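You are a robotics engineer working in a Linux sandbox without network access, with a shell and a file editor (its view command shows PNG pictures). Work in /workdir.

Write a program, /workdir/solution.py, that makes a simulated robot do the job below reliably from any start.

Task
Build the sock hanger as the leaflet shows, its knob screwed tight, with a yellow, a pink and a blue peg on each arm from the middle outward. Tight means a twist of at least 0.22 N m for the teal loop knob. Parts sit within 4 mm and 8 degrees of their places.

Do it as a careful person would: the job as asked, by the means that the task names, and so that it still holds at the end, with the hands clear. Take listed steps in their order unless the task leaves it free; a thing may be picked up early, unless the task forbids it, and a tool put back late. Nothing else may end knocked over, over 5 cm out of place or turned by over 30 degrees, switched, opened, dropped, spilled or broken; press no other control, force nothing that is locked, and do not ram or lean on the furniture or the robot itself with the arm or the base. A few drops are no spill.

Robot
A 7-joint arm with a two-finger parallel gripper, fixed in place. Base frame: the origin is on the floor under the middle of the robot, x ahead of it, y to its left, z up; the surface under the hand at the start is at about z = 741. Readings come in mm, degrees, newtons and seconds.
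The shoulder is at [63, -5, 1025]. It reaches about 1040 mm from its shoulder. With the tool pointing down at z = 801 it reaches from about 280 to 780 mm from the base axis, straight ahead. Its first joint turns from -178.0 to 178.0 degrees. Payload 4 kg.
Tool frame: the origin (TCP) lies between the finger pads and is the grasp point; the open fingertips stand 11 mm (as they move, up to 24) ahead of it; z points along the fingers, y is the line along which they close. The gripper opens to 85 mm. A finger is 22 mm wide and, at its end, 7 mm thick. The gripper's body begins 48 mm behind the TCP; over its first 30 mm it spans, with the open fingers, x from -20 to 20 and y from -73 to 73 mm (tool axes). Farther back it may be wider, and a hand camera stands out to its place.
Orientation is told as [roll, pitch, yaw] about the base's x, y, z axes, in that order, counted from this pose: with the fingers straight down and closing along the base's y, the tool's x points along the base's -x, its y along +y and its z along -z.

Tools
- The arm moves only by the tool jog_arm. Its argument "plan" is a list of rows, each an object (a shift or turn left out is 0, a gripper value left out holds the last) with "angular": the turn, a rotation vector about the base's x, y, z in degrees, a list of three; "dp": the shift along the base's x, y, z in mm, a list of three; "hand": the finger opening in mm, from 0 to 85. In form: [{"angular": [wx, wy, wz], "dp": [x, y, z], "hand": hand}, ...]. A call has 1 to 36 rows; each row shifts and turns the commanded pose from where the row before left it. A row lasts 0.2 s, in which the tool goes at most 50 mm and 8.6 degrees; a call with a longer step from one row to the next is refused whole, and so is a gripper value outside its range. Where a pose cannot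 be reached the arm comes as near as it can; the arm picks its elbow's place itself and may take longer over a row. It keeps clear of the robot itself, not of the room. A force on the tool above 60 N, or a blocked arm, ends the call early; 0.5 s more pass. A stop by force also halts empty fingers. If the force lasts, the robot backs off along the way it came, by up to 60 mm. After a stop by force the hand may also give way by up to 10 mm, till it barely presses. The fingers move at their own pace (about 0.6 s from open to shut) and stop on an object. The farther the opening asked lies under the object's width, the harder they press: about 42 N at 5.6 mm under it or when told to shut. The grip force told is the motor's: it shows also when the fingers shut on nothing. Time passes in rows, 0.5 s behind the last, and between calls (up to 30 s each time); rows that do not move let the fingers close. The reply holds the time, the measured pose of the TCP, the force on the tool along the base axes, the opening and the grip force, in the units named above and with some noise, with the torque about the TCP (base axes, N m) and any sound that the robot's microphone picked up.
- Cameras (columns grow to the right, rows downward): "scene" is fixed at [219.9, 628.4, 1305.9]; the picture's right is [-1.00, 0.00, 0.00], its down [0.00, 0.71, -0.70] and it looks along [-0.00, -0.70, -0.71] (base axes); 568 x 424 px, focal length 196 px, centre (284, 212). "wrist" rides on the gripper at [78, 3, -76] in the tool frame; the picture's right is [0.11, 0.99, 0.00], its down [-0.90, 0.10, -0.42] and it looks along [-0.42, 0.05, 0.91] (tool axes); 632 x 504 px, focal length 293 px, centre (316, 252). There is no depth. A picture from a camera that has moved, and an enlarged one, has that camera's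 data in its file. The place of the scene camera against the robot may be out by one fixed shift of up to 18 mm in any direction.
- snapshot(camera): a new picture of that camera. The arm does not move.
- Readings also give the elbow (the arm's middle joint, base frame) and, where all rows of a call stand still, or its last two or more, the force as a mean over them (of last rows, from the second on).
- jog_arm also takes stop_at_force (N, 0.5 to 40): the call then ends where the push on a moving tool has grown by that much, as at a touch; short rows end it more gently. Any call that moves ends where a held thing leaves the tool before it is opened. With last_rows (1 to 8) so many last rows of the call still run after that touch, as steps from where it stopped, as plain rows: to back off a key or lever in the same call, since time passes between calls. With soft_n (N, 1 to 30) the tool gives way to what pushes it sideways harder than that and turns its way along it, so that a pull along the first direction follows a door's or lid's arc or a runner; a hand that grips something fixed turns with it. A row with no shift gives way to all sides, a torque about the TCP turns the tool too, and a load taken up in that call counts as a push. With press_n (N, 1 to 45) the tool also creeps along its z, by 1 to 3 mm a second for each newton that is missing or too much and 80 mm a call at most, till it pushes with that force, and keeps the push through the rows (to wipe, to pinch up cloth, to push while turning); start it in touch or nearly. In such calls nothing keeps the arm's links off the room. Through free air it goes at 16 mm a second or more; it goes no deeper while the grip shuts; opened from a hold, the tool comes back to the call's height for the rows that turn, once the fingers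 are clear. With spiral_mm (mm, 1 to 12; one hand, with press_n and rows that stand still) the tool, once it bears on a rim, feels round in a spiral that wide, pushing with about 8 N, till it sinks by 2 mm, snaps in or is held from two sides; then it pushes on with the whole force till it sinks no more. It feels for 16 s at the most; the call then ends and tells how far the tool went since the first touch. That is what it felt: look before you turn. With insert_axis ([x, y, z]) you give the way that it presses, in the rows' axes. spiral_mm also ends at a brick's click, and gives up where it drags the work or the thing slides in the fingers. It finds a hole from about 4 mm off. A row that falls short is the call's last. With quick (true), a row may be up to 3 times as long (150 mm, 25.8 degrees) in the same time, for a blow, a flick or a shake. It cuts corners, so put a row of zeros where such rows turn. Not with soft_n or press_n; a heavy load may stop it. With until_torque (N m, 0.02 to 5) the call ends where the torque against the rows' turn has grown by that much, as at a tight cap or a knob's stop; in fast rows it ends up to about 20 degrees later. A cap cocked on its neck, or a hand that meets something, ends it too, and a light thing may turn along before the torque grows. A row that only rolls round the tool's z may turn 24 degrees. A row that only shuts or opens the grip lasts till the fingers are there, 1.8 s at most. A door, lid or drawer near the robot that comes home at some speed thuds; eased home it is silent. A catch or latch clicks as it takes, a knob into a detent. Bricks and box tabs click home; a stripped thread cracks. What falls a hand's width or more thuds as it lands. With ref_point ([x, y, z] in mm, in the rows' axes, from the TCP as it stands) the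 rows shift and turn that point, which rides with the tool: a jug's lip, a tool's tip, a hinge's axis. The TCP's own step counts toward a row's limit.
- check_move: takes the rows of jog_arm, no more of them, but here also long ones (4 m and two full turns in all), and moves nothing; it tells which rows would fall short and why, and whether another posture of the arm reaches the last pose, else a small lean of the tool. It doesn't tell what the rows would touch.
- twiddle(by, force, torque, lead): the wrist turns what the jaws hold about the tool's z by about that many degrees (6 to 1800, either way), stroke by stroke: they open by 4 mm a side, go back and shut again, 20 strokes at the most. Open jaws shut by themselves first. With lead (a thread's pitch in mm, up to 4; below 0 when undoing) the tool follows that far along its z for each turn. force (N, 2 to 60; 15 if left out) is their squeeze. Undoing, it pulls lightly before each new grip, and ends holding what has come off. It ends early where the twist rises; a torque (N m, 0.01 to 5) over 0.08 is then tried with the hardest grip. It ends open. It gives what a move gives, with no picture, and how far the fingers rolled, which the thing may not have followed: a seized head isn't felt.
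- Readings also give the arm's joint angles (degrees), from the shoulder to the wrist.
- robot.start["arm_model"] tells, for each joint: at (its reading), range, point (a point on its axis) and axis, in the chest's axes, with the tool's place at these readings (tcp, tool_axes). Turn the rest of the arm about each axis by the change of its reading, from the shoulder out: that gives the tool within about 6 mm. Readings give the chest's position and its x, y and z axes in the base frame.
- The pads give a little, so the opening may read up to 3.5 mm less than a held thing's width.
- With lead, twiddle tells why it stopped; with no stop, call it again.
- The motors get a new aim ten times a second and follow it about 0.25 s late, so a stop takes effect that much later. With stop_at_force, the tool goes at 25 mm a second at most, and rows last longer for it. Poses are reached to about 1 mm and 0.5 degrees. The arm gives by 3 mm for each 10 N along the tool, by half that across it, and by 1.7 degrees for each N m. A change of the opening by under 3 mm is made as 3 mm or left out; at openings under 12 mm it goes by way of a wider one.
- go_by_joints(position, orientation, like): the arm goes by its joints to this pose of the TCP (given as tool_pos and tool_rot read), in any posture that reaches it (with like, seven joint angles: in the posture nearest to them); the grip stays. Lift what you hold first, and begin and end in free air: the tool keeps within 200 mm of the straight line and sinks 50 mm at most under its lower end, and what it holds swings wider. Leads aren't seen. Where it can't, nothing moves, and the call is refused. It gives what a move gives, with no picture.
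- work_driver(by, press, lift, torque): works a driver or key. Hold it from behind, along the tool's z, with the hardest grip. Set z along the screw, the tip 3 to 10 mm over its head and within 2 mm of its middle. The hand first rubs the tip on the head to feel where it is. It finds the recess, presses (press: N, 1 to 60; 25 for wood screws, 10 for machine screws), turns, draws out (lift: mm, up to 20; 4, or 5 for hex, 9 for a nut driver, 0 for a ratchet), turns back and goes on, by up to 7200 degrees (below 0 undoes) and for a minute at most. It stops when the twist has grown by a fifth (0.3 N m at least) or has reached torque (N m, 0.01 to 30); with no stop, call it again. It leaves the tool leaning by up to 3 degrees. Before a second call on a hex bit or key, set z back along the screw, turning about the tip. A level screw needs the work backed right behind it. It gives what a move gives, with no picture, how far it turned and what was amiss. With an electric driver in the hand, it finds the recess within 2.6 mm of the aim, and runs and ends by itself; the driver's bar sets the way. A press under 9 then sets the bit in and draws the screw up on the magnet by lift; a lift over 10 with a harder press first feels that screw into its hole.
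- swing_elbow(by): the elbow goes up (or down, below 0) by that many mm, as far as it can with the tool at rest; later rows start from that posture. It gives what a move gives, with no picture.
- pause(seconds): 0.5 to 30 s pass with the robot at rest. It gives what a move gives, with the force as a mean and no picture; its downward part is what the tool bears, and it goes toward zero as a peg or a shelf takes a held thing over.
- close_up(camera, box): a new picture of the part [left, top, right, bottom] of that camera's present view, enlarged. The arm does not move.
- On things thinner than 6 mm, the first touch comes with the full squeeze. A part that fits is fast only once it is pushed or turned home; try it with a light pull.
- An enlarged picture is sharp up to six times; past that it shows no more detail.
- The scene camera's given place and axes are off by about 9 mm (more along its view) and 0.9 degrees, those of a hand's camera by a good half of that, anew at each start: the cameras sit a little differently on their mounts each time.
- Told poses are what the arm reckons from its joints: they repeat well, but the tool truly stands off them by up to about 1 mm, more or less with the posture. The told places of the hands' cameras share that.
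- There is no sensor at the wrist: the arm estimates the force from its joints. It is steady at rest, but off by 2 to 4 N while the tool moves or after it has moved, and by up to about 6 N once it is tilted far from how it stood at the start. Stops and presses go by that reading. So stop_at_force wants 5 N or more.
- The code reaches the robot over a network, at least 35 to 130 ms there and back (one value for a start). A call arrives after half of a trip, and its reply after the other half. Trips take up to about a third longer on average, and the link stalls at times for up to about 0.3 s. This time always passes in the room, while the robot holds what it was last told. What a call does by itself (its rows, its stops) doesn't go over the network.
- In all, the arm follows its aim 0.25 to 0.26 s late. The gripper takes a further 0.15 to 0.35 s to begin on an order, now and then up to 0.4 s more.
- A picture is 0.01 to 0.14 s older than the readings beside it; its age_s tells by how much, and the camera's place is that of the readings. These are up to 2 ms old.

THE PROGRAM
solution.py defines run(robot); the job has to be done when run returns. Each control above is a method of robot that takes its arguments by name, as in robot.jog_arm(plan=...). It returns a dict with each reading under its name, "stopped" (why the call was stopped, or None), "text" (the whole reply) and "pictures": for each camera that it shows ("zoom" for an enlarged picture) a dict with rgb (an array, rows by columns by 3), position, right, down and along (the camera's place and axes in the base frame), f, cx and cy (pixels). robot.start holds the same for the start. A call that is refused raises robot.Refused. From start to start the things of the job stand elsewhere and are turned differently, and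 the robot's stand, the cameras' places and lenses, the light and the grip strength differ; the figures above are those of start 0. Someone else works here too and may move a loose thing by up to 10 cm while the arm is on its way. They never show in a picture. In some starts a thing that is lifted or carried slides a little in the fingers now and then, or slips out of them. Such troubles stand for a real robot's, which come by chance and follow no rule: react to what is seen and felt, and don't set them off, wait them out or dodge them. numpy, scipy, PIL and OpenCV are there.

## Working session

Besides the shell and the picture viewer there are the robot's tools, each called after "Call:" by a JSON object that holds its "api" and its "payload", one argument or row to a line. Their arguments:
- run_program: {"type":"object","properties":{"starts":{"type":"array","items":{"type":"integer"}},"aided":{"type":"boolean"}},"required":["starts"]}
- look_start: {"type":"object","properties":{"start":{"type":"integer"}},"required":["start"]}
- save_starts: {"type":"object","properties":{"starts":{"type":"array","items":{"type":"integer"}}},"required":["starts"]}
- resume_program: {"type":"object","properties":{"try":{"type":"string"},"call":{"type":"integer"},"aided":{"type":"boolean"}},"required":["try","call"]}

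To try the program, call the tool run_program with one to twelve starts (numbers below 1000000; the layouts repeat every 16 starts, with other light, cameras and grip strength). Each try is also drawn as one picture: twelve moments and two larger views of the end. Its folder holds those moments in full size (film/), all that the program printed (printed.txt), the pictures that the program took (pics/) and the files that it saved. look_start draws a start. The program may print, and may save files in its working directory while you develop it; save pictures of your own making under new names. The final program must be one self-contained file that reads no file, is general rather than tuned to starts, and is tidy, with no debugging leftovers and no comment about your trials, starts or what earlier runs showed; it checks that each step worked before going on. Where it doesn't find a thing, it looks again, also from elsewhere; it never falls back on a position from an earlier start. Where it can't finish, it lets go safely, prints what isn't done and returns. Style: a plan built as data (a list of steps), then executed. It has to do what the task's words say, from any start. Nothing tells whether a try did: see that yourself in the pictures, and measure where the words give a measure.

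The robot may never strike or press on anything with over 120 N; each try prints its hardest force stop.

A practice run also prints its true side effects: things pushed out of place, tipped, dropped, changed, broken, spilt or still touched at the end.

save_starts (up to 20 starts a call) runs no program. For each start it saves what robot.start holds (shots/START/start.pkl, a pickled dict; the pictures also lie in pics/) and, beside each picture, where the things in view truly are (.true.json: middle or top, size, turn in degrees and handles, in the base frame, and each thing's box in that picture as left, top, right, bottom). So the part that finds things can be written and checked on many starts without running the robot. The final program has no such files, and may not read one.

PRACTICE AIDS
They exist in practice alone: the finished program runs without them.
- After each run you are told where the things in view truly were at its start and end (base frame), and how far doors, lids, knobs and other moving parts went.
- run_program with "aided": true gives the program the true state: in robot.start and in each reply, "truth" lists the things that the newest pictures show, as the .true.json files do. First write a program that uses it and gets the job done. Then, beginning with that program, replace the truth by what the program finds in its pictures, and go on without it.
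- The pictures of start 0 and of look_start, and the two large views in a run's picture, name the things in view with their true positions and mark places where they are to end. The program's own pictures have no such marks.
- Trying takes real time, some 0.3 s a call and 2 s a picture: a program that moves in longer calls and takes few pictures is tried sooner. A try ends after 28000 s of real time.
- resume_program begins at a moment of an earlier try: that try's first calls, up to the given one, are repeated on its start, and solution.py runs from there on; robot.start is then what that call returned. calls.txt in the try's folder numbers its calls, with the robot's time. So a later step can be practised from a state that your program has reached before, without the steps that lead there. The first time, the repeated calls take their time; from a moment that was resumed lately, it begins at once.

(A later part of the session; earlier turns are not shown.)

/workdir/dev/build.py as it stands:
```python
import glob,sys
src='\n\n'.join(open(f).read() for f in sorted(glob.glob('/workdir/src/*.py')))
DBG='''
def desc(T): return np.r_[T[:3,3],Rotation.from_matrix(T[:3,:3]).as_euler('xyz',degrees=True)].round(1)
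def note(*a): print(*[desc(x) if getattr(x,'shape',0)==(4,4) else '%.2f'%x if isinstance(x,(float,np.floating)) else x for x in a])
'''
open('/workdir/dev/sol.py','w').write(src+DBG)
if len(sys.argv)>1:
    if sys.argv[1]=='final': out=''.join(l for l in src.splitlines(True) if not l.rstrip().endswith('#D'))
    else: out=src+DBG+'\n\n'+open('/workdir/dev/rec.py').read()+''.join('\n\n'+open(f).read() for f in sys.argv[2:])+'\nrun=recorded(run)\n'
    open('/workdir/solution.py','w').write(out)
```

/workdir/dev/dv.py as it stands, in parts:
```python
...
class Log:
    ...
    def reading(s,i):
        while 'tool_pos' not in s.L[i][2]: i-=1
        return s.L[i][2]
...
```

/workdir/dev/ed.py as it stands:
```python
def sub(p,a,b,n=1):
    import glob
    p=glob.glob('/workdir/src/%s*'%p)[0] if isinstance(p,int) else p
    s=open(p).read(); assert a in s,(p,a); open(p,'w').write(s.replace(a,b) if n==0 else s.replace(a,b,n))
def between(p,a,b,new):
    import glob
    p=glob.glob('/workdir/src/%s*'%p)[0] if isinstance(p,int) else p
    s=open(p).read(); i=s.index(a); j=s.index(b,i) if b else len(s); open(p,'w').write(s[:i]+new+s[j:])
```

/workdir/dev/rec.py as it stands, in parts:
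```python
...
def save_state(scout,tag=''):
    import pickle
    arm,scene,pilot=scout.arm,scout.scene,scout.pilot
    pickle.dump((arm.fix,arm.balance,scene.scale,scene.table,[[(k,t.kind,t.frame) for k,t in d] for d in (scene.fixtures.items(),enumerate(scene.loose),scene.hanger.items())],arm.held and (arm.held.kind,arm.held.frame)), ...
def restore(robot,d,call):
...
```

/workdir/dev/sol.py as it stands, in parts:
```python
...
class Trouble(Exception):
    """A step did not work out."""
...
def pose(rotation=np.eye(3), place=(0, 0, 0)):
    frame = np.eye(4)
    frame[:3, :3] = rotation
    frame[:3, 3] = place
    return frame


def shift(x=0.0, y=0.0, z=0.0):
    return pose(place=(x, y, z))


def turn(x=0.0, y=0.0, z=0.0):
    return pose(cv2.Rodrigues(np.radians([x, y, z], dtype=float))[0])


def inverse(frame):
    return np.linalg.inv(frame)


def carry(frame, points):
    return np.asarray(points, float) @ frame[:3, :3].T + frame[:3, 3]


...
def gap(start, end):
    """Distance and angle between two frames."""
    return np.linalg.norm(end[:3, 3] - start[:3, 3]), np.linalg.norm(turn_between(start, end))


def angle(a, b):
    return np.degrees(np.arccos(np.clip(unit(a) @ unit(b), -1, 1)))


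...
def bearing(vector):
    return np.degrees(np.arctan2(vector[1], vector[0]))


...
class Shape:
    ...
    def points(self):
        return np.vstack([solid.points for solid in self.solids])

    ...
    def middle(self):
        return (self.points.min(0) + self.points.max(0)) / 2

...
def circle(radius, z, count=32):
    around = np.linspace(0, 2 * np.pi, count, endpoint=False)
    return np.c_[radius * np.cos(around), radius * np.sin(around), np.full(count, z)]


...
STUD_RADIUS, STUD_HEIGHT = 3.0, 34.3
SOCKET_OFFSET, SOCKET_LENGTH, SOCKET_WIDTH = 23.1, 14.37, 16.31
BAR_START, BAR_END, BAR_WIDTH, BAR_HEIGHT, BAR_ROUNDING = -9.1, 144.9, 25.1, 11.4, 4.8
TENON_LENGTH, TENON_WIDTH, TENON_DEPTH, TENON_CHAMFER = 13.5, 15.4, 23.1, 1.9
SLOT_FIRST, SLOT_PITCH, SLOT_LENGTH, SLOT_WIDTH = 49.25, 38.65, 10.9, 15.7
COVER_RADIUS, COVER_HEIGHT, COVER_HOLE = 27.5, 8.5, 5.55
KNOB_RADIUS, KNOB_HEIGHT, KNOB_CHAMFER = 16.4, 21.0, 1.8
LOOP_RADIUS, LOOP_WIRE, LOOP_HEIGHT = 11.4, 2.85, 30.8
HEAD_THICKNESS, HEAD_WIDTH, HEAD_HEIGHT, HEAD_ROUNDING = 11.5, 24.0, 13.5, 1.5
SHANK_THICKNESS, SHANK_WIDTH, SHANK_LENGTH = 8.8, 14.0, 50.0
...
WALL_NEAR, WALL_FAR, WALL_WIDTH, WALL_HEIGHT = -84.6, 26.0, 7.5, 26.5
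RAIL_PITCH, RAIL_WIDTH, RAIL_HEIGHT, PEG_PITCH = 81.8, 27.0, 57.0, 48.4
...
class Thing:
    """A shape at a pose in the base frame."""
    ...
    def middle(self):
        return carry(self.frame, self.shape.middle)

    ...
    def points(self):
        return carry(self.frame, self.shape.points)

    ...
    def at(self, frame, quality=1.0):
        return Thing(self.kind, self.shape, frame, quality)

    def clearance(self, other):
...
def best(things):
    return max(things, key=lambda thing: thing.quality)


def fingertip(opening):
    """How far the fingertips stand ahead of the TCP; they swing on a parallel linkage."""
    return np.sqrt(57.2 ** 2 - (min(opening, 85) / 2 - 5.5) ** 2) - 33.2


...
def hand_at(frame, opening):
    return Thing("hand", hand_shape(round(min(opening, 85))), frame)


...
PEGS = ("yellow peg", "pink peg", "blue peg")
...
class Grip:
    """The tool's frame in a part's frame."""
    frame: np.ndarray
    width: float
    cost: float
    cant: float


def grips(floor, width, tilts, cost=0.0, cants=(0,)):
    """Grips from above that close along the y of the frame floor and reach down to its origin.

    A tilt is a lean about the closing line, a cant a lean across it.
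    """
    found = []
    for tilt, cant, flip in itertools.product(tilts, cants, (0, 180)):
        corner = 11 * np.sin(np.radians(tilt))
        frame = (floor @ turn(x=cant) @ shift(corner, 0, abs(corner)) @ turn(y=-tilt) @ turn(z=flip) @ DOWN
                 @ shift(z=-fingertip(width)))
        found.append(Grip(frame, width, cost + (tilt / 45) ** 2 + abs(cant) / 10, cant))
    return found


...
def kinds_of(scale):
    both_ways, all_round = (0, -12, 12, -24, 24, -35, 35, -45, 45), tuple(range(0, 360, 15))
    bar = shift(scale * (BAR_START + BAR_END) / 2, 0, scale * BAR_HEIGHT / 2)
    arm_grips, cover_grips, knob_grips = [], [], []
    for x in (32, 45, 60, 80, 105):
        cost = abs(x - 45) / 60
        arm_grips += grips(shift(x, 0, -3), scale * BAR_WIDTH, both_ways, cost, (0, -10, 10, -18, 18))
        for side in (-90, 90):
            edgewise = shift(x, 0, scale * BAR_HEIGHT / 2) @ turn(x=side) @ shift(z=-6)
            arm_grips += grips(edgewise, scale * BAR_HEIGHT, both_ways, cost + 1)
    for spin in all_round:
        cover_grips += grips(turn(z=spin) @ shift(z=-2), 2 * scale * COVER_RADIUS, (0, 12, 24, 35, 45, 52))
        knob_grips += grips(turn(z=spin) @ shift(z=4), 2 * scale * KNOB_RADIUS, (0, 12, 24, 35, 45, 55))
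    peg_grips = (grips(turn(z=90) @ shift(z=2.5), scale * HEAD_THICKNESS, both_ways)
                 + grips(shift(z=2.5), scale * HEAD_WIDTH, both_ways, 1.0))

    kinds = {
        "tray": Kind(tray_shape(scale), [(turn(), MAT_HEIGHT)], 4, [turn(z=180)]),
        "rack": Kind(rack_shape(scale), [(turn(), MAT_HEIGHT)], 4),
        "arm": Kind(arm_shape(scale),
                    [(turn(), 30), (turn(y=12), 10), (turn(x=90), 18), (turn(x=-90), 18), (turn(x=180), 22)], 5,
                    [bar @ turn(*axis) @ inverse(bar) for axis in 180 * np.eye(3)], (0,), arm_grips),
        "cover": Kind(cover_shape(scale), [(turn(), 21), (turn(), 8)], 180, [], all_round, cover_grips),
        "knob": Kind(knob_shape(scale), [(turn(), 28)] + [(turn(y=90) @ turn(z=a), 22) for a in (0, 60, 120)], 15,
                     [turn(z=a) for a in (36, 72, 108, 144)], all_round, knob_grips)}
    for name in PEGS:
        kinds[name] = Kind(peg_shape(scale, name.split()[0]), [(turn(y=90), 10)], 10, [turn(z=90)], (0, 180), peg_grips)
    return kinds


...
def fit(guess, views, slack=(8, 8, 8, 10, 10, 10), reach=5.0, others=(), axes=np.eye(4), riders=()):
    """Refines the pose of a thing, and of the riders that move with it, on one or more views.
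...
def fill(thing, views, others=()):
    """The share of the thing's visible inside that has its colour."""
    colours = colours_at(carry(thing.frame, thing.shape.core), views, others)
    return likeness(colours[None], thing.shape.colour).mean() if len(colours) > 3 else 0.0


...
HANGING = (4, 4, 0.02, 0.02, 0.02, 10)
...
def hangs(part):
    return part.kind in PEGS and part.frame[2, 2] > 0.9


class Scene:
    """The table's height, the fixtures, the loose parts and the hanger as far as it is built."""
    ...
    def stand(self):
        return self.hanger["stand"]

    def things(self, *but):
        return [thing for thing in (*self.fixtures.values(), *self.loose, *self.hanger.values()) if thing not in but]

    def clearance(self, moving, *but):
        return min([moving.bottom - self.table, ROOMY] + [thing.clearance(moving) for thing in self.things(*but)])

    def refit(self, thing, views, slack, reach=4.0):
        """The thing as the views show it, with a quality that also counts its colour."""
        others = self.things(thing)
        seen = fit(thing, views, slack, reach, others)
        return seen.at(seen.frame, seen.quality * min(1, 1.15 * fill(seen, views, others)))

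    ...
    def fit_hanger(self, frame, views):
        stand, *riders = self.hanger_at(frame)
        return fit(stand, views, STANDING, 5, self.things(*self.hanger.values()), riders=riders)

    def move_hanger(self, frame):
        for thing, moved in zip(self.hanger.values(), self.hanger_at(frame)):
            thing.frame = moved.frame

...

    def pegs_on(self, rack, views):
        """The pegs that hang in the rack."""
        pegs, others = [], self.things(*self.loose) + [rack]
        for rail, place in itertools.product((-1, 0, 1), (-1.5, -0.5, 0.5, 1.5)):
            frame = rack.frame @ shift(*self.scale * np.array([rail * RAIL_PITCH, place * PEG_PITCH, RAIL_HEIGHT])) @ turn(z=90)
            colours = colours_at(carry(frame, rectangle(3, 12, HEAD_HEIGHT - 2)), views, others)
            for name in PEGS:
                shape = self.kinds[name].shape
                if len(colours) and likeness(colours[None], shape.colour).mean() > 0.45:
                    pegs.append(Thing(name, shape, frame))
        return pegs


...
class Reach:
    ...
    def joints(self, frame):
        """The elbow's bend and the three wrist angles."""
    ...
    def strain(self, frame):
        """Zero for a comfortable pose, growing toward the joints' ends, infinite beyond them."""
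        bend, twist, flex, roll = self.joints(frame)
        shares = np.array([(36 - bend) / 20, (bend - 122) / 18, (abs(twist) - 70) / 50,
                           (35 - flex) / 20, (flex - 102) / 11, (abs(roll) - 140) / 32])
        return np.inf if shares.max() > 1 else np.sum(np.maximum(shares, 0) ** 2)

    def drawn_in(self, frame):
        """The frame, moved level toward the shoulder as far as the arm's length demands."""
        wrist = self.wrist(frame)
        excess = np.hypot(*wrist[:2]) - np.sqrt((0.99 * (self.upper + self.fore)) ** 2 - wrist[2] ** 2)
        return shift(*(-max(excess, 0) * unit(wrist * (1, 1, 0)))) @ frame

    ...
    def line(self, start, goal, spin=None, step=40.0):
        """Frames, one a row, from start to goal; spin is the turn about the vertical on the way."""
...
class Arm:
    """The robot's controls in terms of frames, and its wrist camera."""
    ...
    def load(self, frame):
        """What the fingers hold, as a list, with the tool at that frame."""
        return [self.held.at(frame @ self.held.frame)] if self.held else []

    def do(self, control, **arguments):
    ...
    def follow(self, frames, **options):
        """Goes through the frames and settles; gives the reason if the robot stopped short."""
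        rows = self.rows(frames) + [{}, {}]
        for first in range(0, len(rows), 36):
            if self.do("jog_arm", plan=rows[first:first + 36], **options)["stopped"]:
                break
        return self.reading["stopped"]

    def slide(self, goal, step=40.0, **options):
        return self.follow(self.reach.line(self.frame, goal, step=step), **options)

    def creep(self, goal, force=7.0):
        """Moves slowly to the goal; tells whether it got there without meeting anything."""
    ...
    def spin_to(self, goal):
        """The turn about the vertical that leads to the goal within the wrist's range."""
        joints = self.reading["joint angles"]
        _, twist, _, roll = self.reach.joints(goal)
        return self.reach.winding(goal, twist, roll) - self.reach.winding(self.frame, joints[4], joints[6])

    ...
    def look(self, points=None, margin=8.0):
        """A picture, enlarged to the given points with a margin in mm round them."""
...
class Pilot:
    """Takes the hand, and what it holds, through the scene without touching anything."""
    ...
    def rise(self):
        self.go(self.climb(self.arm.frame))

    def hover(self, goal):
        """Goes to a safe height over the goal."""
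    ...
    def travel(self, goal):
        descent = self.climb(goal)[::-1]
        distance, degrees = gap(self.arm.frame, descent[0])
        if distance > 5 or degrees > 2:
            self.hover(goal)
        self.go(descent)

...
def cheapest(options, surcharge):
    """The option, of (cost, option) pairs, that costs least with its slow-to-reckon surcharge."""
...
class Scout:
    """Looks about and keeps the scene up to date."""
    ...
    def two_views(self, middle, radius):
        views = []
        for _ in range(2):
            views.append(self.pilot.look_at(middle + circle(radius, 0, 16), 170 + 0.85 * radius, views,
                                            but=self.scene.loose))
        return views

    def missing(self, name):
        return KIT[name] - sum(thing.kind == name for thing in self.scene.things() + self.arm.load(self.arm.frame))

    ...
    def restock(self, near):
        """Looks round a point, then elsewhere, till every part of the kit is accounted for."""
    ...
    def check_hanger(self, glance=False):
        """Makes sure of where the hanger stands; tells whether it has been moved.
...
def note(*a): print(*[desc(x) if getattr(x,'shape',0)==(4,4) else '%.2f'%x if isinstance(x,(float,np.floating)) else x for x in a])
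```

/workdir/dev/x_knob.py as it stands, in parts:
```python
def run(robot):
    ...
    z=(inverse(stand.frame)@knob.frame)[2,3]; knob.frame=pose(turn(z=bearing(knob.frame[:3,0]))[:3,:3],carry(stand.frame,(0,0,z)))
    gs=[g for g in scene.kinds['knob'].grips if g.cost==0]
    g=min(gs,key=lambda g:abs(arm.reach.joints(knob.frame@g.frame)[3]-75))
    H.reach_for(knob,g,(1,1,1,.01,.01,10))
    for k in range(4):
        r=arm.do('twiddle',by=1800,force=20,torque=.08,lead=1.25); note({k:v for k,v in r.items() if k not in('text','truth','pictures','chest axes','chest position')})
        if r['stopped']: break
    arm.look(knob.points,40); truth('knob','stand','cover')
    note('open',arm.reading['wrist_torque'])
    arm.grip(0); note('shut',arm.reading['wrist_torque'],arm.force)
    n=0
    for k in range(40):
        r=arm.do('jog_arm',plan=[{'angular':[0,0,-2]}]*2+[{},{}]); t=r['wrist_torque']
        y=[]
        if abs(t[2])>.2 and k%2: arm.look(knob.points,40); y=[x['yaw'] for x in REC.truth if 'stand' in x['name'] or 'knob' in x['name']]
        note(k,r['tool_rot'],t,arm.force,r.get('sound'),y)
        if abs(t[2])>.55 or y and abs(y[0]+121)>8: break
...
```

```bash
cd /workdir && cat > src/70_handler.py <<'EOF'
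# ---------------------------------------------------------------- taking and putting

BACK = 55.0
IN_HAND = (3, 0.7, 0.6, 0.5, 6, 0.5)


@dataclass(eq=False)
class Move:
    """A part, a grip on it and the frame that it is to get."""
    part: Thing
    grip: Grip
    goal: np.ndarray


class Planner:
    """Chooses grips that are in reach and clear of the surroundings at both ends of a move."""

    def __init__(self, reach, scene):
        self.reach, self.scene = reach, scene

    def lift_of(self, part):
        return self.scene.scale * SHANK_LENGTH + 8 if hangs(part) else 35

    def free_way(self, tool, opening, *but):
        return all(self.scene.clearance(hand_at(tool @ shift(z=-back), opening), *but) > 0.7 for back in (0, 25, BACK))

    def play(self, part, grip):
        """The widest gap beside each finger with which the hand gets to that grip, or 0."""
        tool = part.frame @ grip.frame
        lifted = (hand_at(shift(z=share * self.lift_of(part)) @ tool, grip.width) for share in (0, 0.5, 1))
        if (any(self.scene.clearance(hand, part) < 0.7 for hand in lifted)
                or part.clearance(hand_at(tool, grip.width + 14)) < 1):
            return 0
        return next((play for play in (10, 7, 5, 3.5, 2.5) if self.free_way(tool, grip.width + 3 * play, part)), 0)

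    def drop(self, move):
        """How far over its goal the part must be let go for the fingers to stay clear."""
        return next((drop for drop in (1, 2.5, 5, 8, 11)
                     if self.free_way(shift(z=drop) @ move.goal @ move.grip.frame, move.grip.width + 12, move.part)), np.inf)

    def effort(self, tool):
        low = self.reach.strain(tool) if tool[2, 2] < 0.1 else np.inf
        return max(low, self.reach.strain(shift(z=60) @ tool)) if low < np.inf else low

    def choose(self, parts, goals, onward=lambda move: 0):
        """The easiest move of one of the parts to one of the goals, or None."""
        def surcharge(move):
            gaps = play(move.part, move.grip)
            cost = (10 - gaps) / 6 + self.drop(move) / 10 if gaps else np.inf
            return cost + onward(move) if cost < np.inf else cost

        play, options = functools.cache(self.play), []
        for part in parts:
            for grip in self.scene.kinds[part.kind].grips:
                tool = part.frame @ grip.frame
                cost = grip.cost + self.effort(tool) if tool[2, 2] < -0.4 else np.inf
                if cost < np.inf:
                    options += [(cost + self.effort(goal @ grip.frame), Move(part, grip, goal)) for goal in goals]
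        return cheapest(options, surcharge)

    def redirect(self, move, goals):
        """The move with the same grip to the easiest of the goals, or None."""
        return cheapest([(self.effort(goal @ move.grip.frame), Move(move.part, move.grip, goal)) for goal in goals],
                        lambda other: self.drop(other) / 10)

    def vacant_hooks(self, part):
        hooks = self.scene.hooks(self.scene.fixtures["rack"]) if part.kind in PEGS else []
        return [hook @ turn(z=spin) for hook in hooks for spin in (0, 180)
                if self.scene.clearance(part.at(hook), part, self.scene.fixtures["rack"]) > 3]

    def resting_places(self, part):
        """Where the part, only turned about the vertical, has room to lie on the tray."""
        frames = []
        for y, yaw in itertools.product((-55, 0, 55), range(0, 360, 30)):
            spot = carry(self.scene.fixtures["tray"].frame, ((WALL_NEAR + WALL_FAR) / 2, y, 0))
            level = shift(*spot) @ turn(z=yaw) @ shift(*-part.middle[:2], -part.bottom) @ part.frame
            heights = (shift(z=height) @ level for height in (1, 5, WALL_HEIGHT + 2))
            frames += itertools.islice((frame for frame in heights if self.scene.clearance(part.at(frame), part) > 0.3), 1)
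        return frames

    def stopover(self, part, goals):
        """A move after which the part can be gripped anew for one of the goals, or None."""
        @functools.cache
        def onward(number):
            move = self.choose([part.at(stops[number])], goals)
            return self.effort(move.part.frame @ move.grip.frame) if move else 10

        stops = self.vacant_hooks(part) + ([] if hangs(part) else self.resting_places(part))
        numbers = {id(stop): number for number, stop in enumerate(stops)}
        self.scene.loose.remove(part)
        move = self.choose([part], stops, lambda move: onward(numbers[id(move.goal)]))
        self.scene.loose.append(part)
        return move


class Handler:
    """Picks parts up and puts them down."""

    def __init__(self, scout):
        self.scout, self.pilot, self.arm, self.scene = scout, scout.pilot, scout.arm, scout.scene
        self.planner = Planner(self.arm.reach, self.scene)
        self.move = None

    def reach_for(self, part, grip, slack):
        """Brings the open fingers round a part, after a last look at it."""
        arm = self.arm
        near = arm.reach.drawn_in(part.frame @ grip.frame @ shift(z=-BACK))
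        self.pilot.rise()
        arm.grip(grip.width + 2 * self.planner.play(part, grip))
        self.pilot.hover(near)
        if self.scout.check_hanger(glance=True):
            raise Trouble("the stand has been moved")
        self.pilot.travel(near)
        seen = self.scene.refit(part, [arm.look(part.points, 15)], slack)
        note("  seen", inverse(part.frame) @ seen.frame, seen.quality)  #D
        if seen.quality < 0.5:
            if part in self.scene.loose:
                self.scene.loose.remove(part)
            raise Trouble(f"the {part.kind} is no longer where it was")
        part.frame = seen.frame
        tool = part.frame @ grip.frame
        arm.slide(tool @ shift(z=-32))
        if not all(arm.creep(tool @ shift(z=-left)) for left in (18, 4, 0)) and gap(arm.frame, tool)[0] > 3:
            self.back_off()
            raise Trouble(f"the fingers met something on their way to the {part.kind}")

    def take(self, move):
        arm, part, grip, self.move = self.arm, move.part, move.grip, move
        note("take", part.kind, part.frame, "grip", grip.frame, grip.width, grip.cost, self.planner.play(part, grip))  #D
        self.reach_for(part, grip, HANGING if hangs(part) else (5, 5, 0.7, 2.5, 2.5, 5))
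        arm.grip(0)
        note("  shut", arm.opening, inverse(part.frame @ grip.frame) @ arm.frame, arm.force)  #D
        self.scene.loose.remove(part)
        if abs(arm.opening - grip.width) > 4:
            self.let_go(max(arm.opening, grip.width))
            raise Trouble(f"the fingers did not get the {part.kind}")
        arm.held = part.at(inverse(arm.frame) @ part.frame)
        arm.held.frame[1, 3] = inverse(grip.frame)[1, 3]
        arm.slide(shift(z=self.planner.lift_of(part)) @ arm.frame, 10)
        note("  lifted", arm.opening, arm.force, arm.reading["stopped"])  #D

    def view_held(self, points):
        """Measures how the part sits in the fingers, in a picture that also shows the points."""
        def slipped(tilt, sag):
            guess = held.at(shift(z=-sag) @ pads @ turn(y=tilt) @ inverse(pads) @ held.frame)
            return fit(guess, [view], IN_HAND, 3, self.scene.things(), view.tool)

        arm = self.arm
        view = arm.look(np.vstack([arm.load(arm.frame)[0].points, points]))
        held = view.blockers.pop()
        pads = view.tool @ shift(z=fingertip(arm.opening) - 7)
        seen = slipped(0, 0)
        if seen.quality < 0.85:
            other = best(slipped(tilt, sag) for tilt in (0, -7, 7, -15, 15) for sag in (0, 3, 7))
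            seen = other if other.quality > seen.quality + 0.05 else seen
        note("  held", inverse(held.frame) @ seen.frame, seen.quality, arm.opening)  #D
        if seen.quality < 0.4:
            raise Trouble(f"the {held.kind} sits askew in the fingers")
        view.blockers.append(seen)
        arm.held = held.at(inverse(view.tool) @ seen.frame)
        return view

    def line_up(self, host, seat):
        """Measures the held part and its host in one picture."""
        scene, view = self.scene, self.view_held(carry(host.frame @ seat, circle(40, 0)))
        if host is scene.stand:
            seen = scene.fit_hanger(host.frame, [view])
            note("  host", inverse(host.frame) @ seen.frame, seen.quality)  #D
            if seen.quality > 0.6:
                scene.move_hanger(seen.frame)
        elif host.kind == "arm":
            seen = scene.refit(host, [view], (3, 3, 0.1, 0.2, 0.2, 2))
            note("  host", inverse(host.frame) @ seen.frame, seen.quality)  #D
            if seen.quality > 0.6:
                host.frame = seen.frame

    def put(self, host, seats, depth):
        """Lowers the held part by depth into the handiest of the host's seats and lets go; gives that seat."""
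        def aim():
            move = self.planner.redirect(self.move, [host.frame @ seat for seat in seats])
            if not move:
                raise Trouble(f"the {arm.held.kind} cannot be set in with this grip")
            return inverse(host.frame) @ move.goal, self.planner.drop(move)

        def tool(height):
            return shift(z=max(height, drop)) @ host.frame @ seat @ inverse(arm.held.frame)

        arm, moved = self.arm, True
        while moved:
            seat, drop = aim()
            self.pilot.hover(tool(depth + 16))
            moved = self.scout.check_hanger(glance=host in self.scene.fixtures.values())
        self.pilot.travel(tool(depth + 16))
        for _ in range(3):
            for height in (7, 3):
                self.line_up(host, seat)
                arm.slide(tool(depth + height), 5)
            free = arm.force
            for height in sorted({max(drop, stage) for stage in (depth + 1, depth - 3, depth - 8, drop)}, reverse=True):
                blocked = not arm.creep(tool(height)) or (arm.force - free)[2] > 6
                note("  at", height, inverse(host.frame @ seat) @ arm.frame @ arm.held.frame, arm.force - free, blocked, arm.reading.get("sound"))  #D
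                if blocked:
                    break
            if (arm.frame - tool(0))[2, 3] < max(3, depth - 15):
                self.let_go(self.move.grip.width)
                return seat
            arm.slide(tool(depth + 10), 10)
        raise Trouble(f"the {arm.held.kind} does not go in")

    def put_aside(self, move):
        """Sets the held part down at the move's goal in the rack or on the tray."""
        part = move.part.at(move.goal)
        in_rack = hangs(part) and self.scene.fixtures["rack"].clearance(part) < 0
        host = self.scene.fixtures["rack" if in_rack else "tray"]
        self.put(host, [inverse(host.frame) @ move.goal], in_rack * self.scene.scale * SHANK_LENGTH)

    def unload(self):
        """Sets down what the fingers still hold."""
        for part in self.arm.load(self.arm.frame):
            move = (self.planner.redirect(self.move, self.planner.vacant_hooks(part))
                    or self.planner.redirect(self.move, self.planner.resting_places(part)))
            if not move:
                raise Trouble(f"there is no room to set the {part.kind} down")
            self.put_aside(move)

    def back_off(self):
        self.arm.slide(self.arm.reach.drawn_in(self.arm.frame @ shift(z=-BACK)), 15)

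    def let_go(self, width):
        self.arm.held = None
        self.arm.grip(width + 10)
        self.back_off()
EOF
cat > src/80_builder.py <<'EOF'
# ---------------------------------------------------------------- the plan

TIGHT = 0.22
THREAD_PITCH = 1.25


@dataclass(frozen=True)
class Place:
    """Where a part belongs on its host, and how deep it goes in."""
    name: str
    kind: str
    host: str
    depth: float
    x: float = 0.0
    z: float = 0.0
    yaw: float = 0.0

    def seat(self, scale):
        return turn(z=self.yaw) @ shift(scale * self.x, 0, scale * self.z)


@dataclass(frozen=True)
class Step:
    """A method of the builder, with the places that it concerns."""
    title: str
    action: str
    places: tuple = ()


SOCKETS = tuple(Place(f"arm {side + 1}", "arm", "stand", TENON_DEPTH, SOCKET_OFFSET, yaw=90 * side) for side in range(4))
COVER = Place("cover", "cover", "stand", STUD_HEIGHT - BAR_HEIGHT, z=BAR_HEIGHT)
KNOB_STARTED = Place("knob", "knob", "stand", KNOB_LEAD_IN, z=STUD_HEIGHT - KNOB_LEAD_IN)
KNOB = Place("knob", "knob", "stand", 0, z=BAR_HEIGHT + COVER_HEIGHT)
SLOTS = [tuple(Place(f"{peg} on {socket.name}", peg, socket.name, SHANK_LENGTH, SLOT_FIRST + rank * SLOT_PITCH, BAR_HEIGHT)
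               for socket in SOCKETS) for rank, peg in enumerate(PEGS)]

PLAN = [
    Step("find the kit", "survey"),
    Step("set the four arms into the hub", "mount", SOCKETS),
    Step("lay the cover on the arms", "mount", (COVER,)),
    Step("set the knob on the stud", "mount", (KNOB_STARTED,)),
    Step("screw the knob tight", "tighten", (*SOCKETS, COVER, KNOB)),
    Step("hang a yellow peg in each inner slot", "mount", SLOTS[0]),
    Step("hang a pink peg in each middle slot", "mount", SLOTS[1]),
    Step("hang a blue peg in each outer slot", "mount", SLOTS[2]),
    Step("check the whole hanger", "review", (*SOCKETS, COVER, KNOB, *itertools.chain(*SLOTS))),
]


def surely_tight(twists):
    """Whether the latest torque readings lie above the mark by more than their noise explains."""
    return any(np.mean(twists[-count:]) - 0.42 / np.sqrt(count) > TIGHT for count in range(3, len(twists) + 1))


class Builder:
    """Carries out the steps of the plan."""

    def __init__(self, robot):
        self.arm, self.scene = Arm(robot), Scene()
        self.pilot = Pilot(self.arm, self.scene)
        self.scout = Scout(self.pilot)
        self.handler = Handler(self.scout)
        self.planner = self.handler.planner

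    def perform(self, step):
        """Does a step; after a mishap it takes stock and tries again, as long as it gets on."""
        mishaps = []
        while True:
            try:
                if mishaps and step.places:
                    self.recover(step.places)
                return getattr(self, step.action)(*step.places)
            except Trouble as trouble:
                mishaps.append(len(self.scene.hanger))
                if mishaps.count(mishaps[-1]) > 5:
                    raise
                print(f"Trying again to {step.title}, as {trouble}.")

    def recover(self, places):
        self.handler.unload()
        near = self.arm.frame[:3, 3]
        self.pilot.rise()
        self.arm.grip(85)
        self.scout.check_hanger()
        empty = [place for place in places if place.name not in self.scene.hanger and self.scout.missing(place.kind)]
        views = self.view_hanger() if empty else []
        for place in empty:
            part = self.seated(place, views)
            if part and self.scout.missing(place.kind):
                self.scene.hanger[place.name] = part
        self.scout.restock(near)

    def survey(self):
        self.scout.survey()
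        note("scale", self.scene.scale * 100, "table", self.scene.table, "fix", self.arm.fix)  #D

    def home(self, place):
        return self.scene.hanger[place.host].frame @ place.seat(self.scene.scale)

    def mount(self, *places):
        """Fills those places that are empty."""
        def awkward(part):
            return part.frame[2, 2] < 0.7 or np.linalg.norm((part.middle - scene.stand.middle)[:2]) < 200

        scene, name = self.scene, places[0].kind
        spins = [turn(z=spin) for spin in scene.kinds[name].spins]
        for _ in range(len(places) + 5):
            empty = [place for place in places if place.name not in scene.hanger]
            if not empty:
                return
            save_state(self.scout, name)  #D
            parts = [part for part in scene.loose if part.kind == name]
            goals = [self.home(place) @ spin for place in empty for spin in spins]
            move = self.planner.choose(filter(awkward, parts), goals) or self.planner.choose(parts, goals)
            if not move:
                self.shift_for_grip(parts, goals)
                continue
            place = min(empty, key=lambda place: gap(self.home(place), move.goal)[0])
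            host = scene.hanger[place.host]
            self.handler.take(move)
            seat = self.handler.put(host, [place.seat(scene.scale) @ spin for spin in spins], scene.scale * place.depth)
            scene.hanger[place.name] = move.part.at(host.frame @ seat)
            self.inspect(place, [self.arm.look(scene.hanger[place.name].points, 15)])
        raise Trouble(f"no grip suits the {name}")

    def shift_for_grip(self, parts, goals):
        """Lays one of the parts down anew, so that it can be gripped as the goals require."""
        move = next(filter(None, (self.planner.stopover(part, goals) for part in parts)), None)
        if not move:
            raise Trouble("the part is out of the hand's reach" if parts else "a part is missing")
        note("STOPOVER", move.goal)  #D
        self.handler.take(move)
        self.handler.put_aside(move)
        self.scout.restock(move.goal[:3, 3])

    def seated(self, place, views):
        """The part that the views show sitting in its place, or None."""
        scene, home = self.scene, self.home(place)
        kind = scene.kinds[place.kind]
        part = scene.hanger.get(place.name, Thing(place.kind, kind.shape, home))
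        seen = scene.refit(part, views, (3, 3, 1.5, 3, 3, 5))
        offset = np.linalg.norm(seen.middle - part.at(home).middle)
        skew = min(gap(home @ turn(z=spin), seen.frame)[1] for spin in kind.spins)
        skew = angle(home[:3, 2], seen.frame[:3, 2]) if len(kind.spins) > 2 else skew
        note("  seated", place.name, inverse(home) @ seen.frame, seen.quality, offset, skew)  #D
        return seen if seen.quality > 0.5 and offset < 4 and skew < 8 else None

    def inspect(self, place, views):
        """Makes sure, with a closer look if need be, that a part sits in its place."""
        hanger = self.scene.hanger
        part = self.seated(place, views)
        if not part:
            self.pilot.rise()
            self.arm.grip(85)
            self.scout.check_hanger()
            part = self.seated(place, self.scout.two_views(hanger[place.name].middle, hanger[place.name].radius + 10))
        if not part:
            del hanger[place.name]
            raise Trouble(f"the {place.name} is not in its place")
        hanger[place.name].frame = part.frame

    def view_hanger(self):
        views = self.scout.two_views(self.scene.stand.frame[:3, 3], 180)
        seen = self.scene.fit_hanger(self.scene.stand.frame, views)
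        if seen.quality > 0.6:
            self.scene.move_hanger(seen.frame)
        return views

    def tighten(self, *clamped):
        """Runs the knob down its thread, then turns it on by small steps till the twist is enough."""
        arm, scene, knob = self.arm, self.scene, self.scene.hanger["knob"]
        save_state(self.scout, "tighten")  #D
        knob.frame = shift(*scene.stand.frame[:2, 3], knob.frame[2, 3]) @ turn(z=bearing(knob.frame[:3, 0]))
        upright = [grip for grip in scene.kinds["knob"].grips if grip.frame[2, 2] < -0.999]
        grip = cheapest([(abs(arm.reach.joints(knob.frame @ grip.frame)[3] - 60), grip) for grip in upright],
                        lambda grip: 0 if self.planner.play(knob, grip) else np.inf)
        if not grip:
            raise Trouble("the hand has no room over the knob")
        self.handler.reach_for(knob, grip, (1, 1, 1, 0.01, 0.01, 10))
        twists = []
        if any(arm.do("twiddle", by=720, force=20, torque=0.1, lead=THREAD_PITCH)["stopped"] for _ in range(6)):
            arm.follow(arm.reach.line(arm.frame, pose((knob.frame @ grip.frame)[:3, :3], arm.frame[:3, 3]),
                                      arm.spin_to(knob.frame @ grip.frame)))
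            arm.grip(0)
            while len(twists) < 45 and not surely_tight(twists):
                twists.append(arm.do("jog_arm", plan=[{"angular": [0, 0, -2]}, {}, {}])["wrist_torque"][2])
        note("twists", np.array(twists), arm.force)  #D
        self.handler.let_go(grip.width)
        self.pilot.rise()
        arm.do("swing_elbow", by=200)
        arm.grip(85)
        for place in clamped if twists else ():
            scene.hanger[place.name].frame = self.home(place)
        self.scout.check_hanger()
        views = self.view_hanger()
        knob.frame = best(fit(knob.at(knob.frame @ turn(z=yaw)), views, (1, 1, 3, 1, 1, 15), 3, scene.things(knob))
                          for yaw in range(0, 180, 20)).frame
        if not surely_tight(twists):
            raise Trouble("the knob does not get tight")
        for place in clamped:
            self.inspect(place, views)

    def review(self, *places):
        """Looks the hanger over, after hanging up any peg that has come off."""
        for place in places:
            self.mount(place)
        self.pilot.rise()
        self.arm.grip(85)
        self.scout.check_hanger()
        views = self.view_hanger()
        for place in places:
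            self.inspect(place, views)

    def stand_clear(self):
        self.handler.unload()
        self.pilot.rise()
        self.arm.grip(85)
        self.arm.slide(self.arm.reach.drawn_in(shift(z=60) @ self.arm.frame))


def run(robot):
    builder, steps = Builder(robot), list(PLAN)
    try:
        while steps:
            builder.perform(steps[0])
            steps.pop(0)
        print("The hanger is built.")
    except Trouble as trouble:
        print(f"Stopped, as {trouble}. Not done: {'; '.join(step.title for step in steps)}.")
    try:
        builder.stand_clear()
    except Trouble as trouble:
        print(f"The hand is not clear, as {trouble}.")
EOF
PYTHONPATH=dev python3 - <<'EOF'
from ed import *
sub(10,'KNOB_RADIUS, KNOB_HEIGHT, KNOB_CHAMFER = 16.4, 21.0, 1.8','KNOB_RADIUS, KNOB_HEIGHT, KNOB_CHAMFER, KNOB_LEAD_IN = 16.4, 21.0, 1.8, 8.0')
between(30,'    def pegs_on(','            colours = colours_at','''    def hooks(self, rack):
        """The frames in which pegs hang in the rack."""
        return [rack.frame @ shift(*self.scale * np.array([rail * RAIL_PITCH, place * PEG_PITCH, RAIL_HEIGHT])) @ turn(z=90)
                for rail in (-1, 0, 1) for place in (-1.5, -0.5, 0.5, 1.5)]

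    def pegs_on(self, rack, views):
        """The pegs that the views show hanging in the rack."""
        pegs, others = [], self.things(*self.loose) + [rack]
        for frame in self.hooks(rack):
''')
sub(15,'''    cost: float
    cant: float
''','''    cost: float
''')
sub(15,'abs(cant) / 10, cant))','abs(cant) / 10))')
between(15,'    for spin in all_round:','    kinds = {','''    for spin in all_round:
        for z, cost in ((-2, 0), (1.5, 1.5)):
            cover_grips += grips(turn(z=spin) @ shift(z=z), 2 * scale * COVER_RADIUS, (0, 12, 24, *steep), cost)
        knob_grips += grips(turn(z=spin) @ shift(z=4), 2 * scale * KNOB_RADIUS, (0, 12, 24))
        knob_grips += grips(turn(z=spin) @ shift(-5, 0, 2), 2 * scale * KNOB_RADIUS, steep)
    peg_grips = (grips(turn(z=90) @ shift(z=2.5), scale * HEAD_THICKNESS, both_ways)
                 + grips(shift(z=2.5), scale * HEAD_WIDTH, both_ways, 1.0))
    for spin in (0, 180):
        peg_grips += grips(turn(z=spin + 90) @ shift(-8, 0, 0), scale * HEAD_THICKNESS, steep, 2.0)
        peg_grips += grips(turn(z=spin) @ shift(-12, 0, -7.5), scale * HEAD_WIDTH, (35, 45), 2.0)
        for side, width, down in ((0, HEAD_WIDTH, 4), (90, HEAD_THICKNESS, 6)):
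            lying = turn(z=spin + side) @ shift(down, 0, HEAD_HEIGHT / 2) @ turn(y=-90)
            peg_grips += grips(lying, scale * width, both_ways, 4.0)

''')
sub(15,'''    both_ways, all_round = (0, -12, 12, -24, 24, -35, 35, -45, 45), tuple(range(0, 360, 15))''','''    both_ways, steep, all_round = (0, -12, 12, -24, 24, -35, 35, -45, 45), (35, 45, 53), tuple(range(0, 360, 15))''')
EOF
cat > dev/x_res.py <<'EOF'
RES=('013_start0',225,4)
def run(robot):
    scout=restore(robot,*RES[:2]); b=Builder.__new__(Builder); b.scout=scout; b.arm,b.scene,b.pilot=scout.arm,scout.scene,scout.pilot; b.handler=Handler(scout); b.planner=b.handler.planner
    for t in b.scene.things():
        u,_,v=np.linalg.svd(t.frame[:3,:3]); t.frame[:3,:3]=u@v
    for step in PLAN[RES[2]:]: b.perform(step)
    b.stand_clear()
EOF
python3 dev/build.py dev; python3 -m pyflakes dev/sol.py 2>/dev/null | head
```

```text
(no output)
```

Call:
{"api": "run_program", "payload": {
  "starts": [0,1,4,6],
  "aided": true
}}

```text
start 0: the program ran to its end; ended at 1462 s after 783 calls; force stops 0; side effects: none; picture: runs/016_start0/film.png
truly, at the start (base frame, mm): sock hanger stand middle [478.0, 185.0, 838.0], turned -121.0 degrees; teal hanger arm middle [538.0, 578.0, 772.0], turned 1.0 degrees; teal hanger arm middle [517.0, 518.0, 772.0], turned -13.0 degrees; teal hanger arm middle [515.0, 463.0, 772.0], turned 0.0 degrees; teal hanger arm middle [493.0, 413.0, 772.0], turned -13.0 degrees; white hub cover middle [664.0, 506.0, 763.0], turned 47.0 degrees; teal loop knob middle [637.0, 412.0, 773.0], turned 55.0 degrees; yellow hanging peg middle [563.0, -141.0, 790.0], turned 71.0 degrees; yellow hanging peg middle [392.0, -140.0, 790.0], turned -116.0 degrees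; yellow hanging peg middle [499.0, -71.0, 790.0], turned 73.0 degrees; yellow hanging peg middle [591.0, -49.0, 790.0], turned 73.0 degrees; pink hanging peg middle [420.0, -47.0, 790.0], turned -103.0 degrees; pink hanging peg middle [549.0, -187.0, 790.0], turned 73.0 degrees; pink hanging peg middle [406.0, -94.0, 790.0], turned 66.0 degrees; pink hanging peg middle [513.0, -25.0, 790.0], turned 73.0 degrees; blue hanging peg middle [470.0, -163.0, 790.0], turned 74.0 degrees
truly, at the end (base frame, mm): sock hanger stand middle [478.0, 185.0, 838.0], turned -122.0 degrees; teal hanger arm middle [460.0, 274.0, 895.0], turned 100.0 degrees; teal hanger arm middle [389.0, 167.0, 895.0], turned -169.0 degrees; teal hanger arm middle [499.0, 97.0, 895.0], turned -77.0 degrees; teal hanger arm middle [567.0, 205.0, 895.0], turned 12.0 degrees; white hub cover middle [477.0, 186.0, 917.0], turned -137.0 degrees; teal loop knob middle [478.0, 186.0, 943.0], turned 75.0 degrees; yellow hanging peg middle [464.0, 256.0, 894.0], turned 101.0 degrees; yellow hanging peg middle [495.0, 115.0, 895.0], turned -77.0 degrees; yellow hanging peg middle [548.0, 201.0, 905.0], turned 13.0 degrees; yellow hanging peg middle [407.0, 171.0, 908.0], turned -167.0 degrees; pink hanging peg middle [500.0, -72.0, 790.0], turned -107.0 degrees; pink hanging peg middle [586.0, 208.0, 897.0], turned 12.0 degrees; pink hanging peg middle [408.0, -94.0, 790.0], turned 66.0 degrees; pink hanging peg middle [514.0, -26.0, 790.0], turned 73.0 degrees; blue hanging peg middle [472.0, -164.0, 790.0], turned 73.0 degrees

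start 1: the program ran to its end; ended at 1112 s after 505 calls; force stops 0; side effects: none; picture: runs/016_start1/film.png
truly, at the start (base frame, mm): sock hanger stand middle [524.0, 89.0, 847.0], turned 6.0 degrees; teal hanger arm middle [533.0, 582.0, 778.0], turned -14.0 degrees; teal hanger arm middle [524.0, 522.0, 778.0], turned 2.0 degrees; teal hanger arm middle [526.0, 458.0, 778.0], turned -3.0 degrees; teal hanger arm middle [515.0, 407.0, 776.0], turned -5.0 degrees; white hub cover middle [681.0, 526.0, 769.0], turned 37.0 degrees; teal loop knob middle [647.0, 432.0, 773.0], turned 109.0 degrees; yellow hanging peg middle [662.0, -212.0, 797.0], turned 79.0 degrees; yellow hanging peg middle [486.0, -228.0, 797.0], turned 79.0 degrees; yellow hanging peg middle [589.0, -147.0, 797.0], turned -93.0 degrees; yellow hanging peg middle [682.0, -115.0, 797.0], turned 79.0 degrees; pink hanging peg middle [506.0, -130.0, 797.0], turned 79.0 degrees; pink hanging peg middle [653.0, -261.0, 797.0], turned 79.0 degrees; pink hanging peg middle [496.0, -179.0, 797.0], turned 79.0 degrees; pink hanging peg middle [599.0, -98.0, 797.0], turned -99.0 degrees; blue hanging peg middle [569.0, -245.0, 797.0], turned 79.0 degrees
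truly, at the end (base frame, mm): sock hanger stand middle [524.0, 89.0, 847.0], turned 3.0 degrees; teal hanger arm middle [587.0, 157.0, 906.0], turned 47.0 degrees; teal hanger arm middle [593.0, 25.0, 906.0], turned -43.0 degrees; teal hanger arm middle [461.0, 18.0, 906.0], turned -131.0 degrees; teal hanger arm middle [455.0, 152.0, 906.0], turned 137.0 degrees; white hub cover middle [525.0, 88.0, 928.0], turned -111.0 degrees; teal loop knob middle [524.0, 89.0, 956.0], turned -167.0 degrees; yellow hanging peg middle [662.0, -212.0, 797.0], turned 79.0 degrees; yellow hanging peg middle [486.0, -228.0, 797.0], turned 79.0 degrees; yellow hanging peg middle [589.0, -147.0, 797.0], turned -93.0 degrees; yellow hanging peg middle [682.0, -115.0, 797.0], turned 79.0 degrees; pink hanging peg middle [506.0, -130.0, 797.0], turned 79.0 degrees; pink hanging peg middle [653.0, -261.0, 797.0], turned 79.0 degrees; pink hanging peg middle [496.0, -179.0, 797.0], turned 79.0 degrees; pink hanging peg middle [599.0, -98.0, 797.0], turned -99.0 degrees; blue hanging peg middle [569.0, -245.0, 797.0], turned 79.0 degrees

start 4: the program ran to its end; ended at 665 s after 324 calls; force stops 0; side effects: none; picture: runs/016_start4/film.png
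truly, at the start (base frame, mm): sock hanger stand middle [628.0, 326.0, 848.0], turned 115.0 degrees; teal hanger arm middle [595.0, 648.0, 780.0], turned 0.0 degrees; teal hanger arm middle [588.0, 601.0, 780.0], turned -6.0 degrees; teal hanger arm middle [590.0, 539.0, 780.0], turned 0.0 degrees; teal hanger arm middle [579.0, 486.0, 780.0], turned -2.0 degrees; white hub cover middle [732.0, 597.0, 771.0], turned -101.0 degrees; teal loop knob middle [729.0, 496.0, 782.0], turned -85.0 degrees; yellow hanging peg middle [696.0, -48.0, 799.0], turned 84.0 degrees; yellow hanging peg middle [526.0, -78.0, 799.0], turned -106.0 degrees; yellow hanging peg middle [619.0, 9.0, 799.0], turned 84.0 degrees; yellow hanging peg middle [706.0, 48.0, 799.0], turned 87.0 degrees; pink hanging peg middle [536.0, 19.0, 799.0], turned 84.0 degrees; pink hanging peg middle [690.0, -97.0, 799.0], turned 84.0 degrees; pink hanging peg middle [531.0, -30.0, 799.0], turned 84.0 degrees; pink hanging peg middle [624.0, 58.0, 799.0], turned -105.0 degrees; blue hanging peg middle [608.0, -87.0, 799.0], turned -99.0 degrees
truly, at the end (base frame, mm): sock hanger stand middle [628.0, 326.0, 848.0], turned 115.0 degrees; teal hanger arm middle [714.0, 294.0, 903.0], turned -20.0 degrees; teal hanger arm middle [596.0, 240.0, 903.0], turned -110.0 degrees; teal hanger arm middle [660.0, 412.0, 903.0], turned 70.0 degrees; teal hanger arm middle [541.0, 358.0, 903.0], turned 160.0 degrees; white hub cover middle [628.0, 327.0, 928.0], turned 177.0 degrees; teal loop knob middle [729.0, 496.0, 782.0], turned -85.0 degrees; yellow hanging peg middle [696.0, -48.0, 799.0], turned 84.0 degrees; yellow hanging peg middle [526.0, -78.0, 799.0], turned -106.0 degrees; yellow hanging peg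 middle [619.0, 9.0, 799.0], turned 84.0 degrees; yellow hanging peg middle [706.0, 48.0, 799.0], turned 87.0 degrees; pink hanging peg middle [536.0, 19.0, 799.0], turned 84.0 degrees; pink hanging peg middle [690.0, -97.0, 799.0], turned 84.0 degrees; pink hanging peg middle [531.0, -30.0, 799.0], turned 84.0 degrees; pink hanging peg middle [624.0, 58.0, 799.0], turned -105.0 degrees; blue hanging peg middle [608.0, -87.0, 799.0], turned -99.0 degrees

start 6: the program ran to its end; ended at 817 s after 350 calls; force stops 0; side effects: none; picture: runs/016_start6/film.png
truly, at the start (base frame, mm): sock hanger stand middle [379.0, 140.0, 826.0], turned 168.0 degrees; teal hanger arm middle [350.0, 606.0, 761.0], turned 28.0 degrees; teal hanger arm middle [362.0, 540.0, 761.0], turned 4.0 degrees; teal hanger arm middle [479.0, 523.0, 759.0], turned -156.0 degrees; teal hanger arm middle [373.0, 409.0, 751.0], turned -24.0 degrees; white hub cover middle [490.0, 604.0, 752.0], turned -2.0 degrees; teal loop knob middle [501.0, 465.0, 756.0], turned -77.0 degrees; yellow hanging peg middle [561.0, -50.0, 779.0], turned 115.0 degrees; yellow hanging peg middle [434.0, -161.0, 779.0], turned 115.0 degrees; yellow hanging peg middle [468.0, -41.0, 779.0], turned 115.0 degrees; yellow hanging peg middle [521.0, 36.0, 779.0], turned 115.0 degrees; pink hanging peg middle [394.0, -75.0, 779.0], turned 115.0 degrees; pink hanging peg middle [581.0, -93.0, 779.0], turned 115.0 degrees; pink hanging peg middle [414.0, -118.0, 779.0], turned 115.0 degrees; pink hanging peg middle [448.0, 2.0, 779.0], turned -65.0 degrees; blue hanging peg middle [508.0, -127.0, 779.0], turned 110.0 degrees
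truly, at the end (base frame, mm): sock hanger stand middle [378.0, 139.0, 826.0], turned 168.0 degrees; teal hanger arm middle [425.0, 63.0, 882.0], turned -59.0 degrees; teal hanger arm middle [329.0, 215.0, 882.0], turned 123.0 degrees; teal hanger arm middle [302.0, 92.0, 882.0], turned -148.0 degrees; teal hanger arm middle [453.0, 189.0, 882.0], turned 33.0 degrees; white hub cover middle [378.0, 140.0, 904.0], turned 37.0 degrees; teal loop knob middle [378.0, 139.0, 930.0], turned -154.0 degrees; yellow hanging peg middle [561.0, -50.0, 779.0], turned 115.0 degrees; yellow hanging peg middle [434.0, -161.0, 779.0], turned 115.0 degrees; yellow hanging peg middle [468.0, -41.0, 779.0], turned 115.0 degrees; yellow hanging peg middle [521.0, 36.0, 779.0], turned 115.0 degrees; pink hanging peg middle [394.0, -75.0, 779.0], turned 115.0 degrees; pink hanging peg middle [581.0, -93.0, 779.0], turned 115.0 degrees; pink hanging peg middle [414.0, -118.0, 779.0], turned 115.0 degrees; pink hanging peg middle [448.0, 2.0, 779.0], turned -65.0 degrees; blue hanging peg middle [508.0, -127.0, 779.0], turned 110.0 degrees
```

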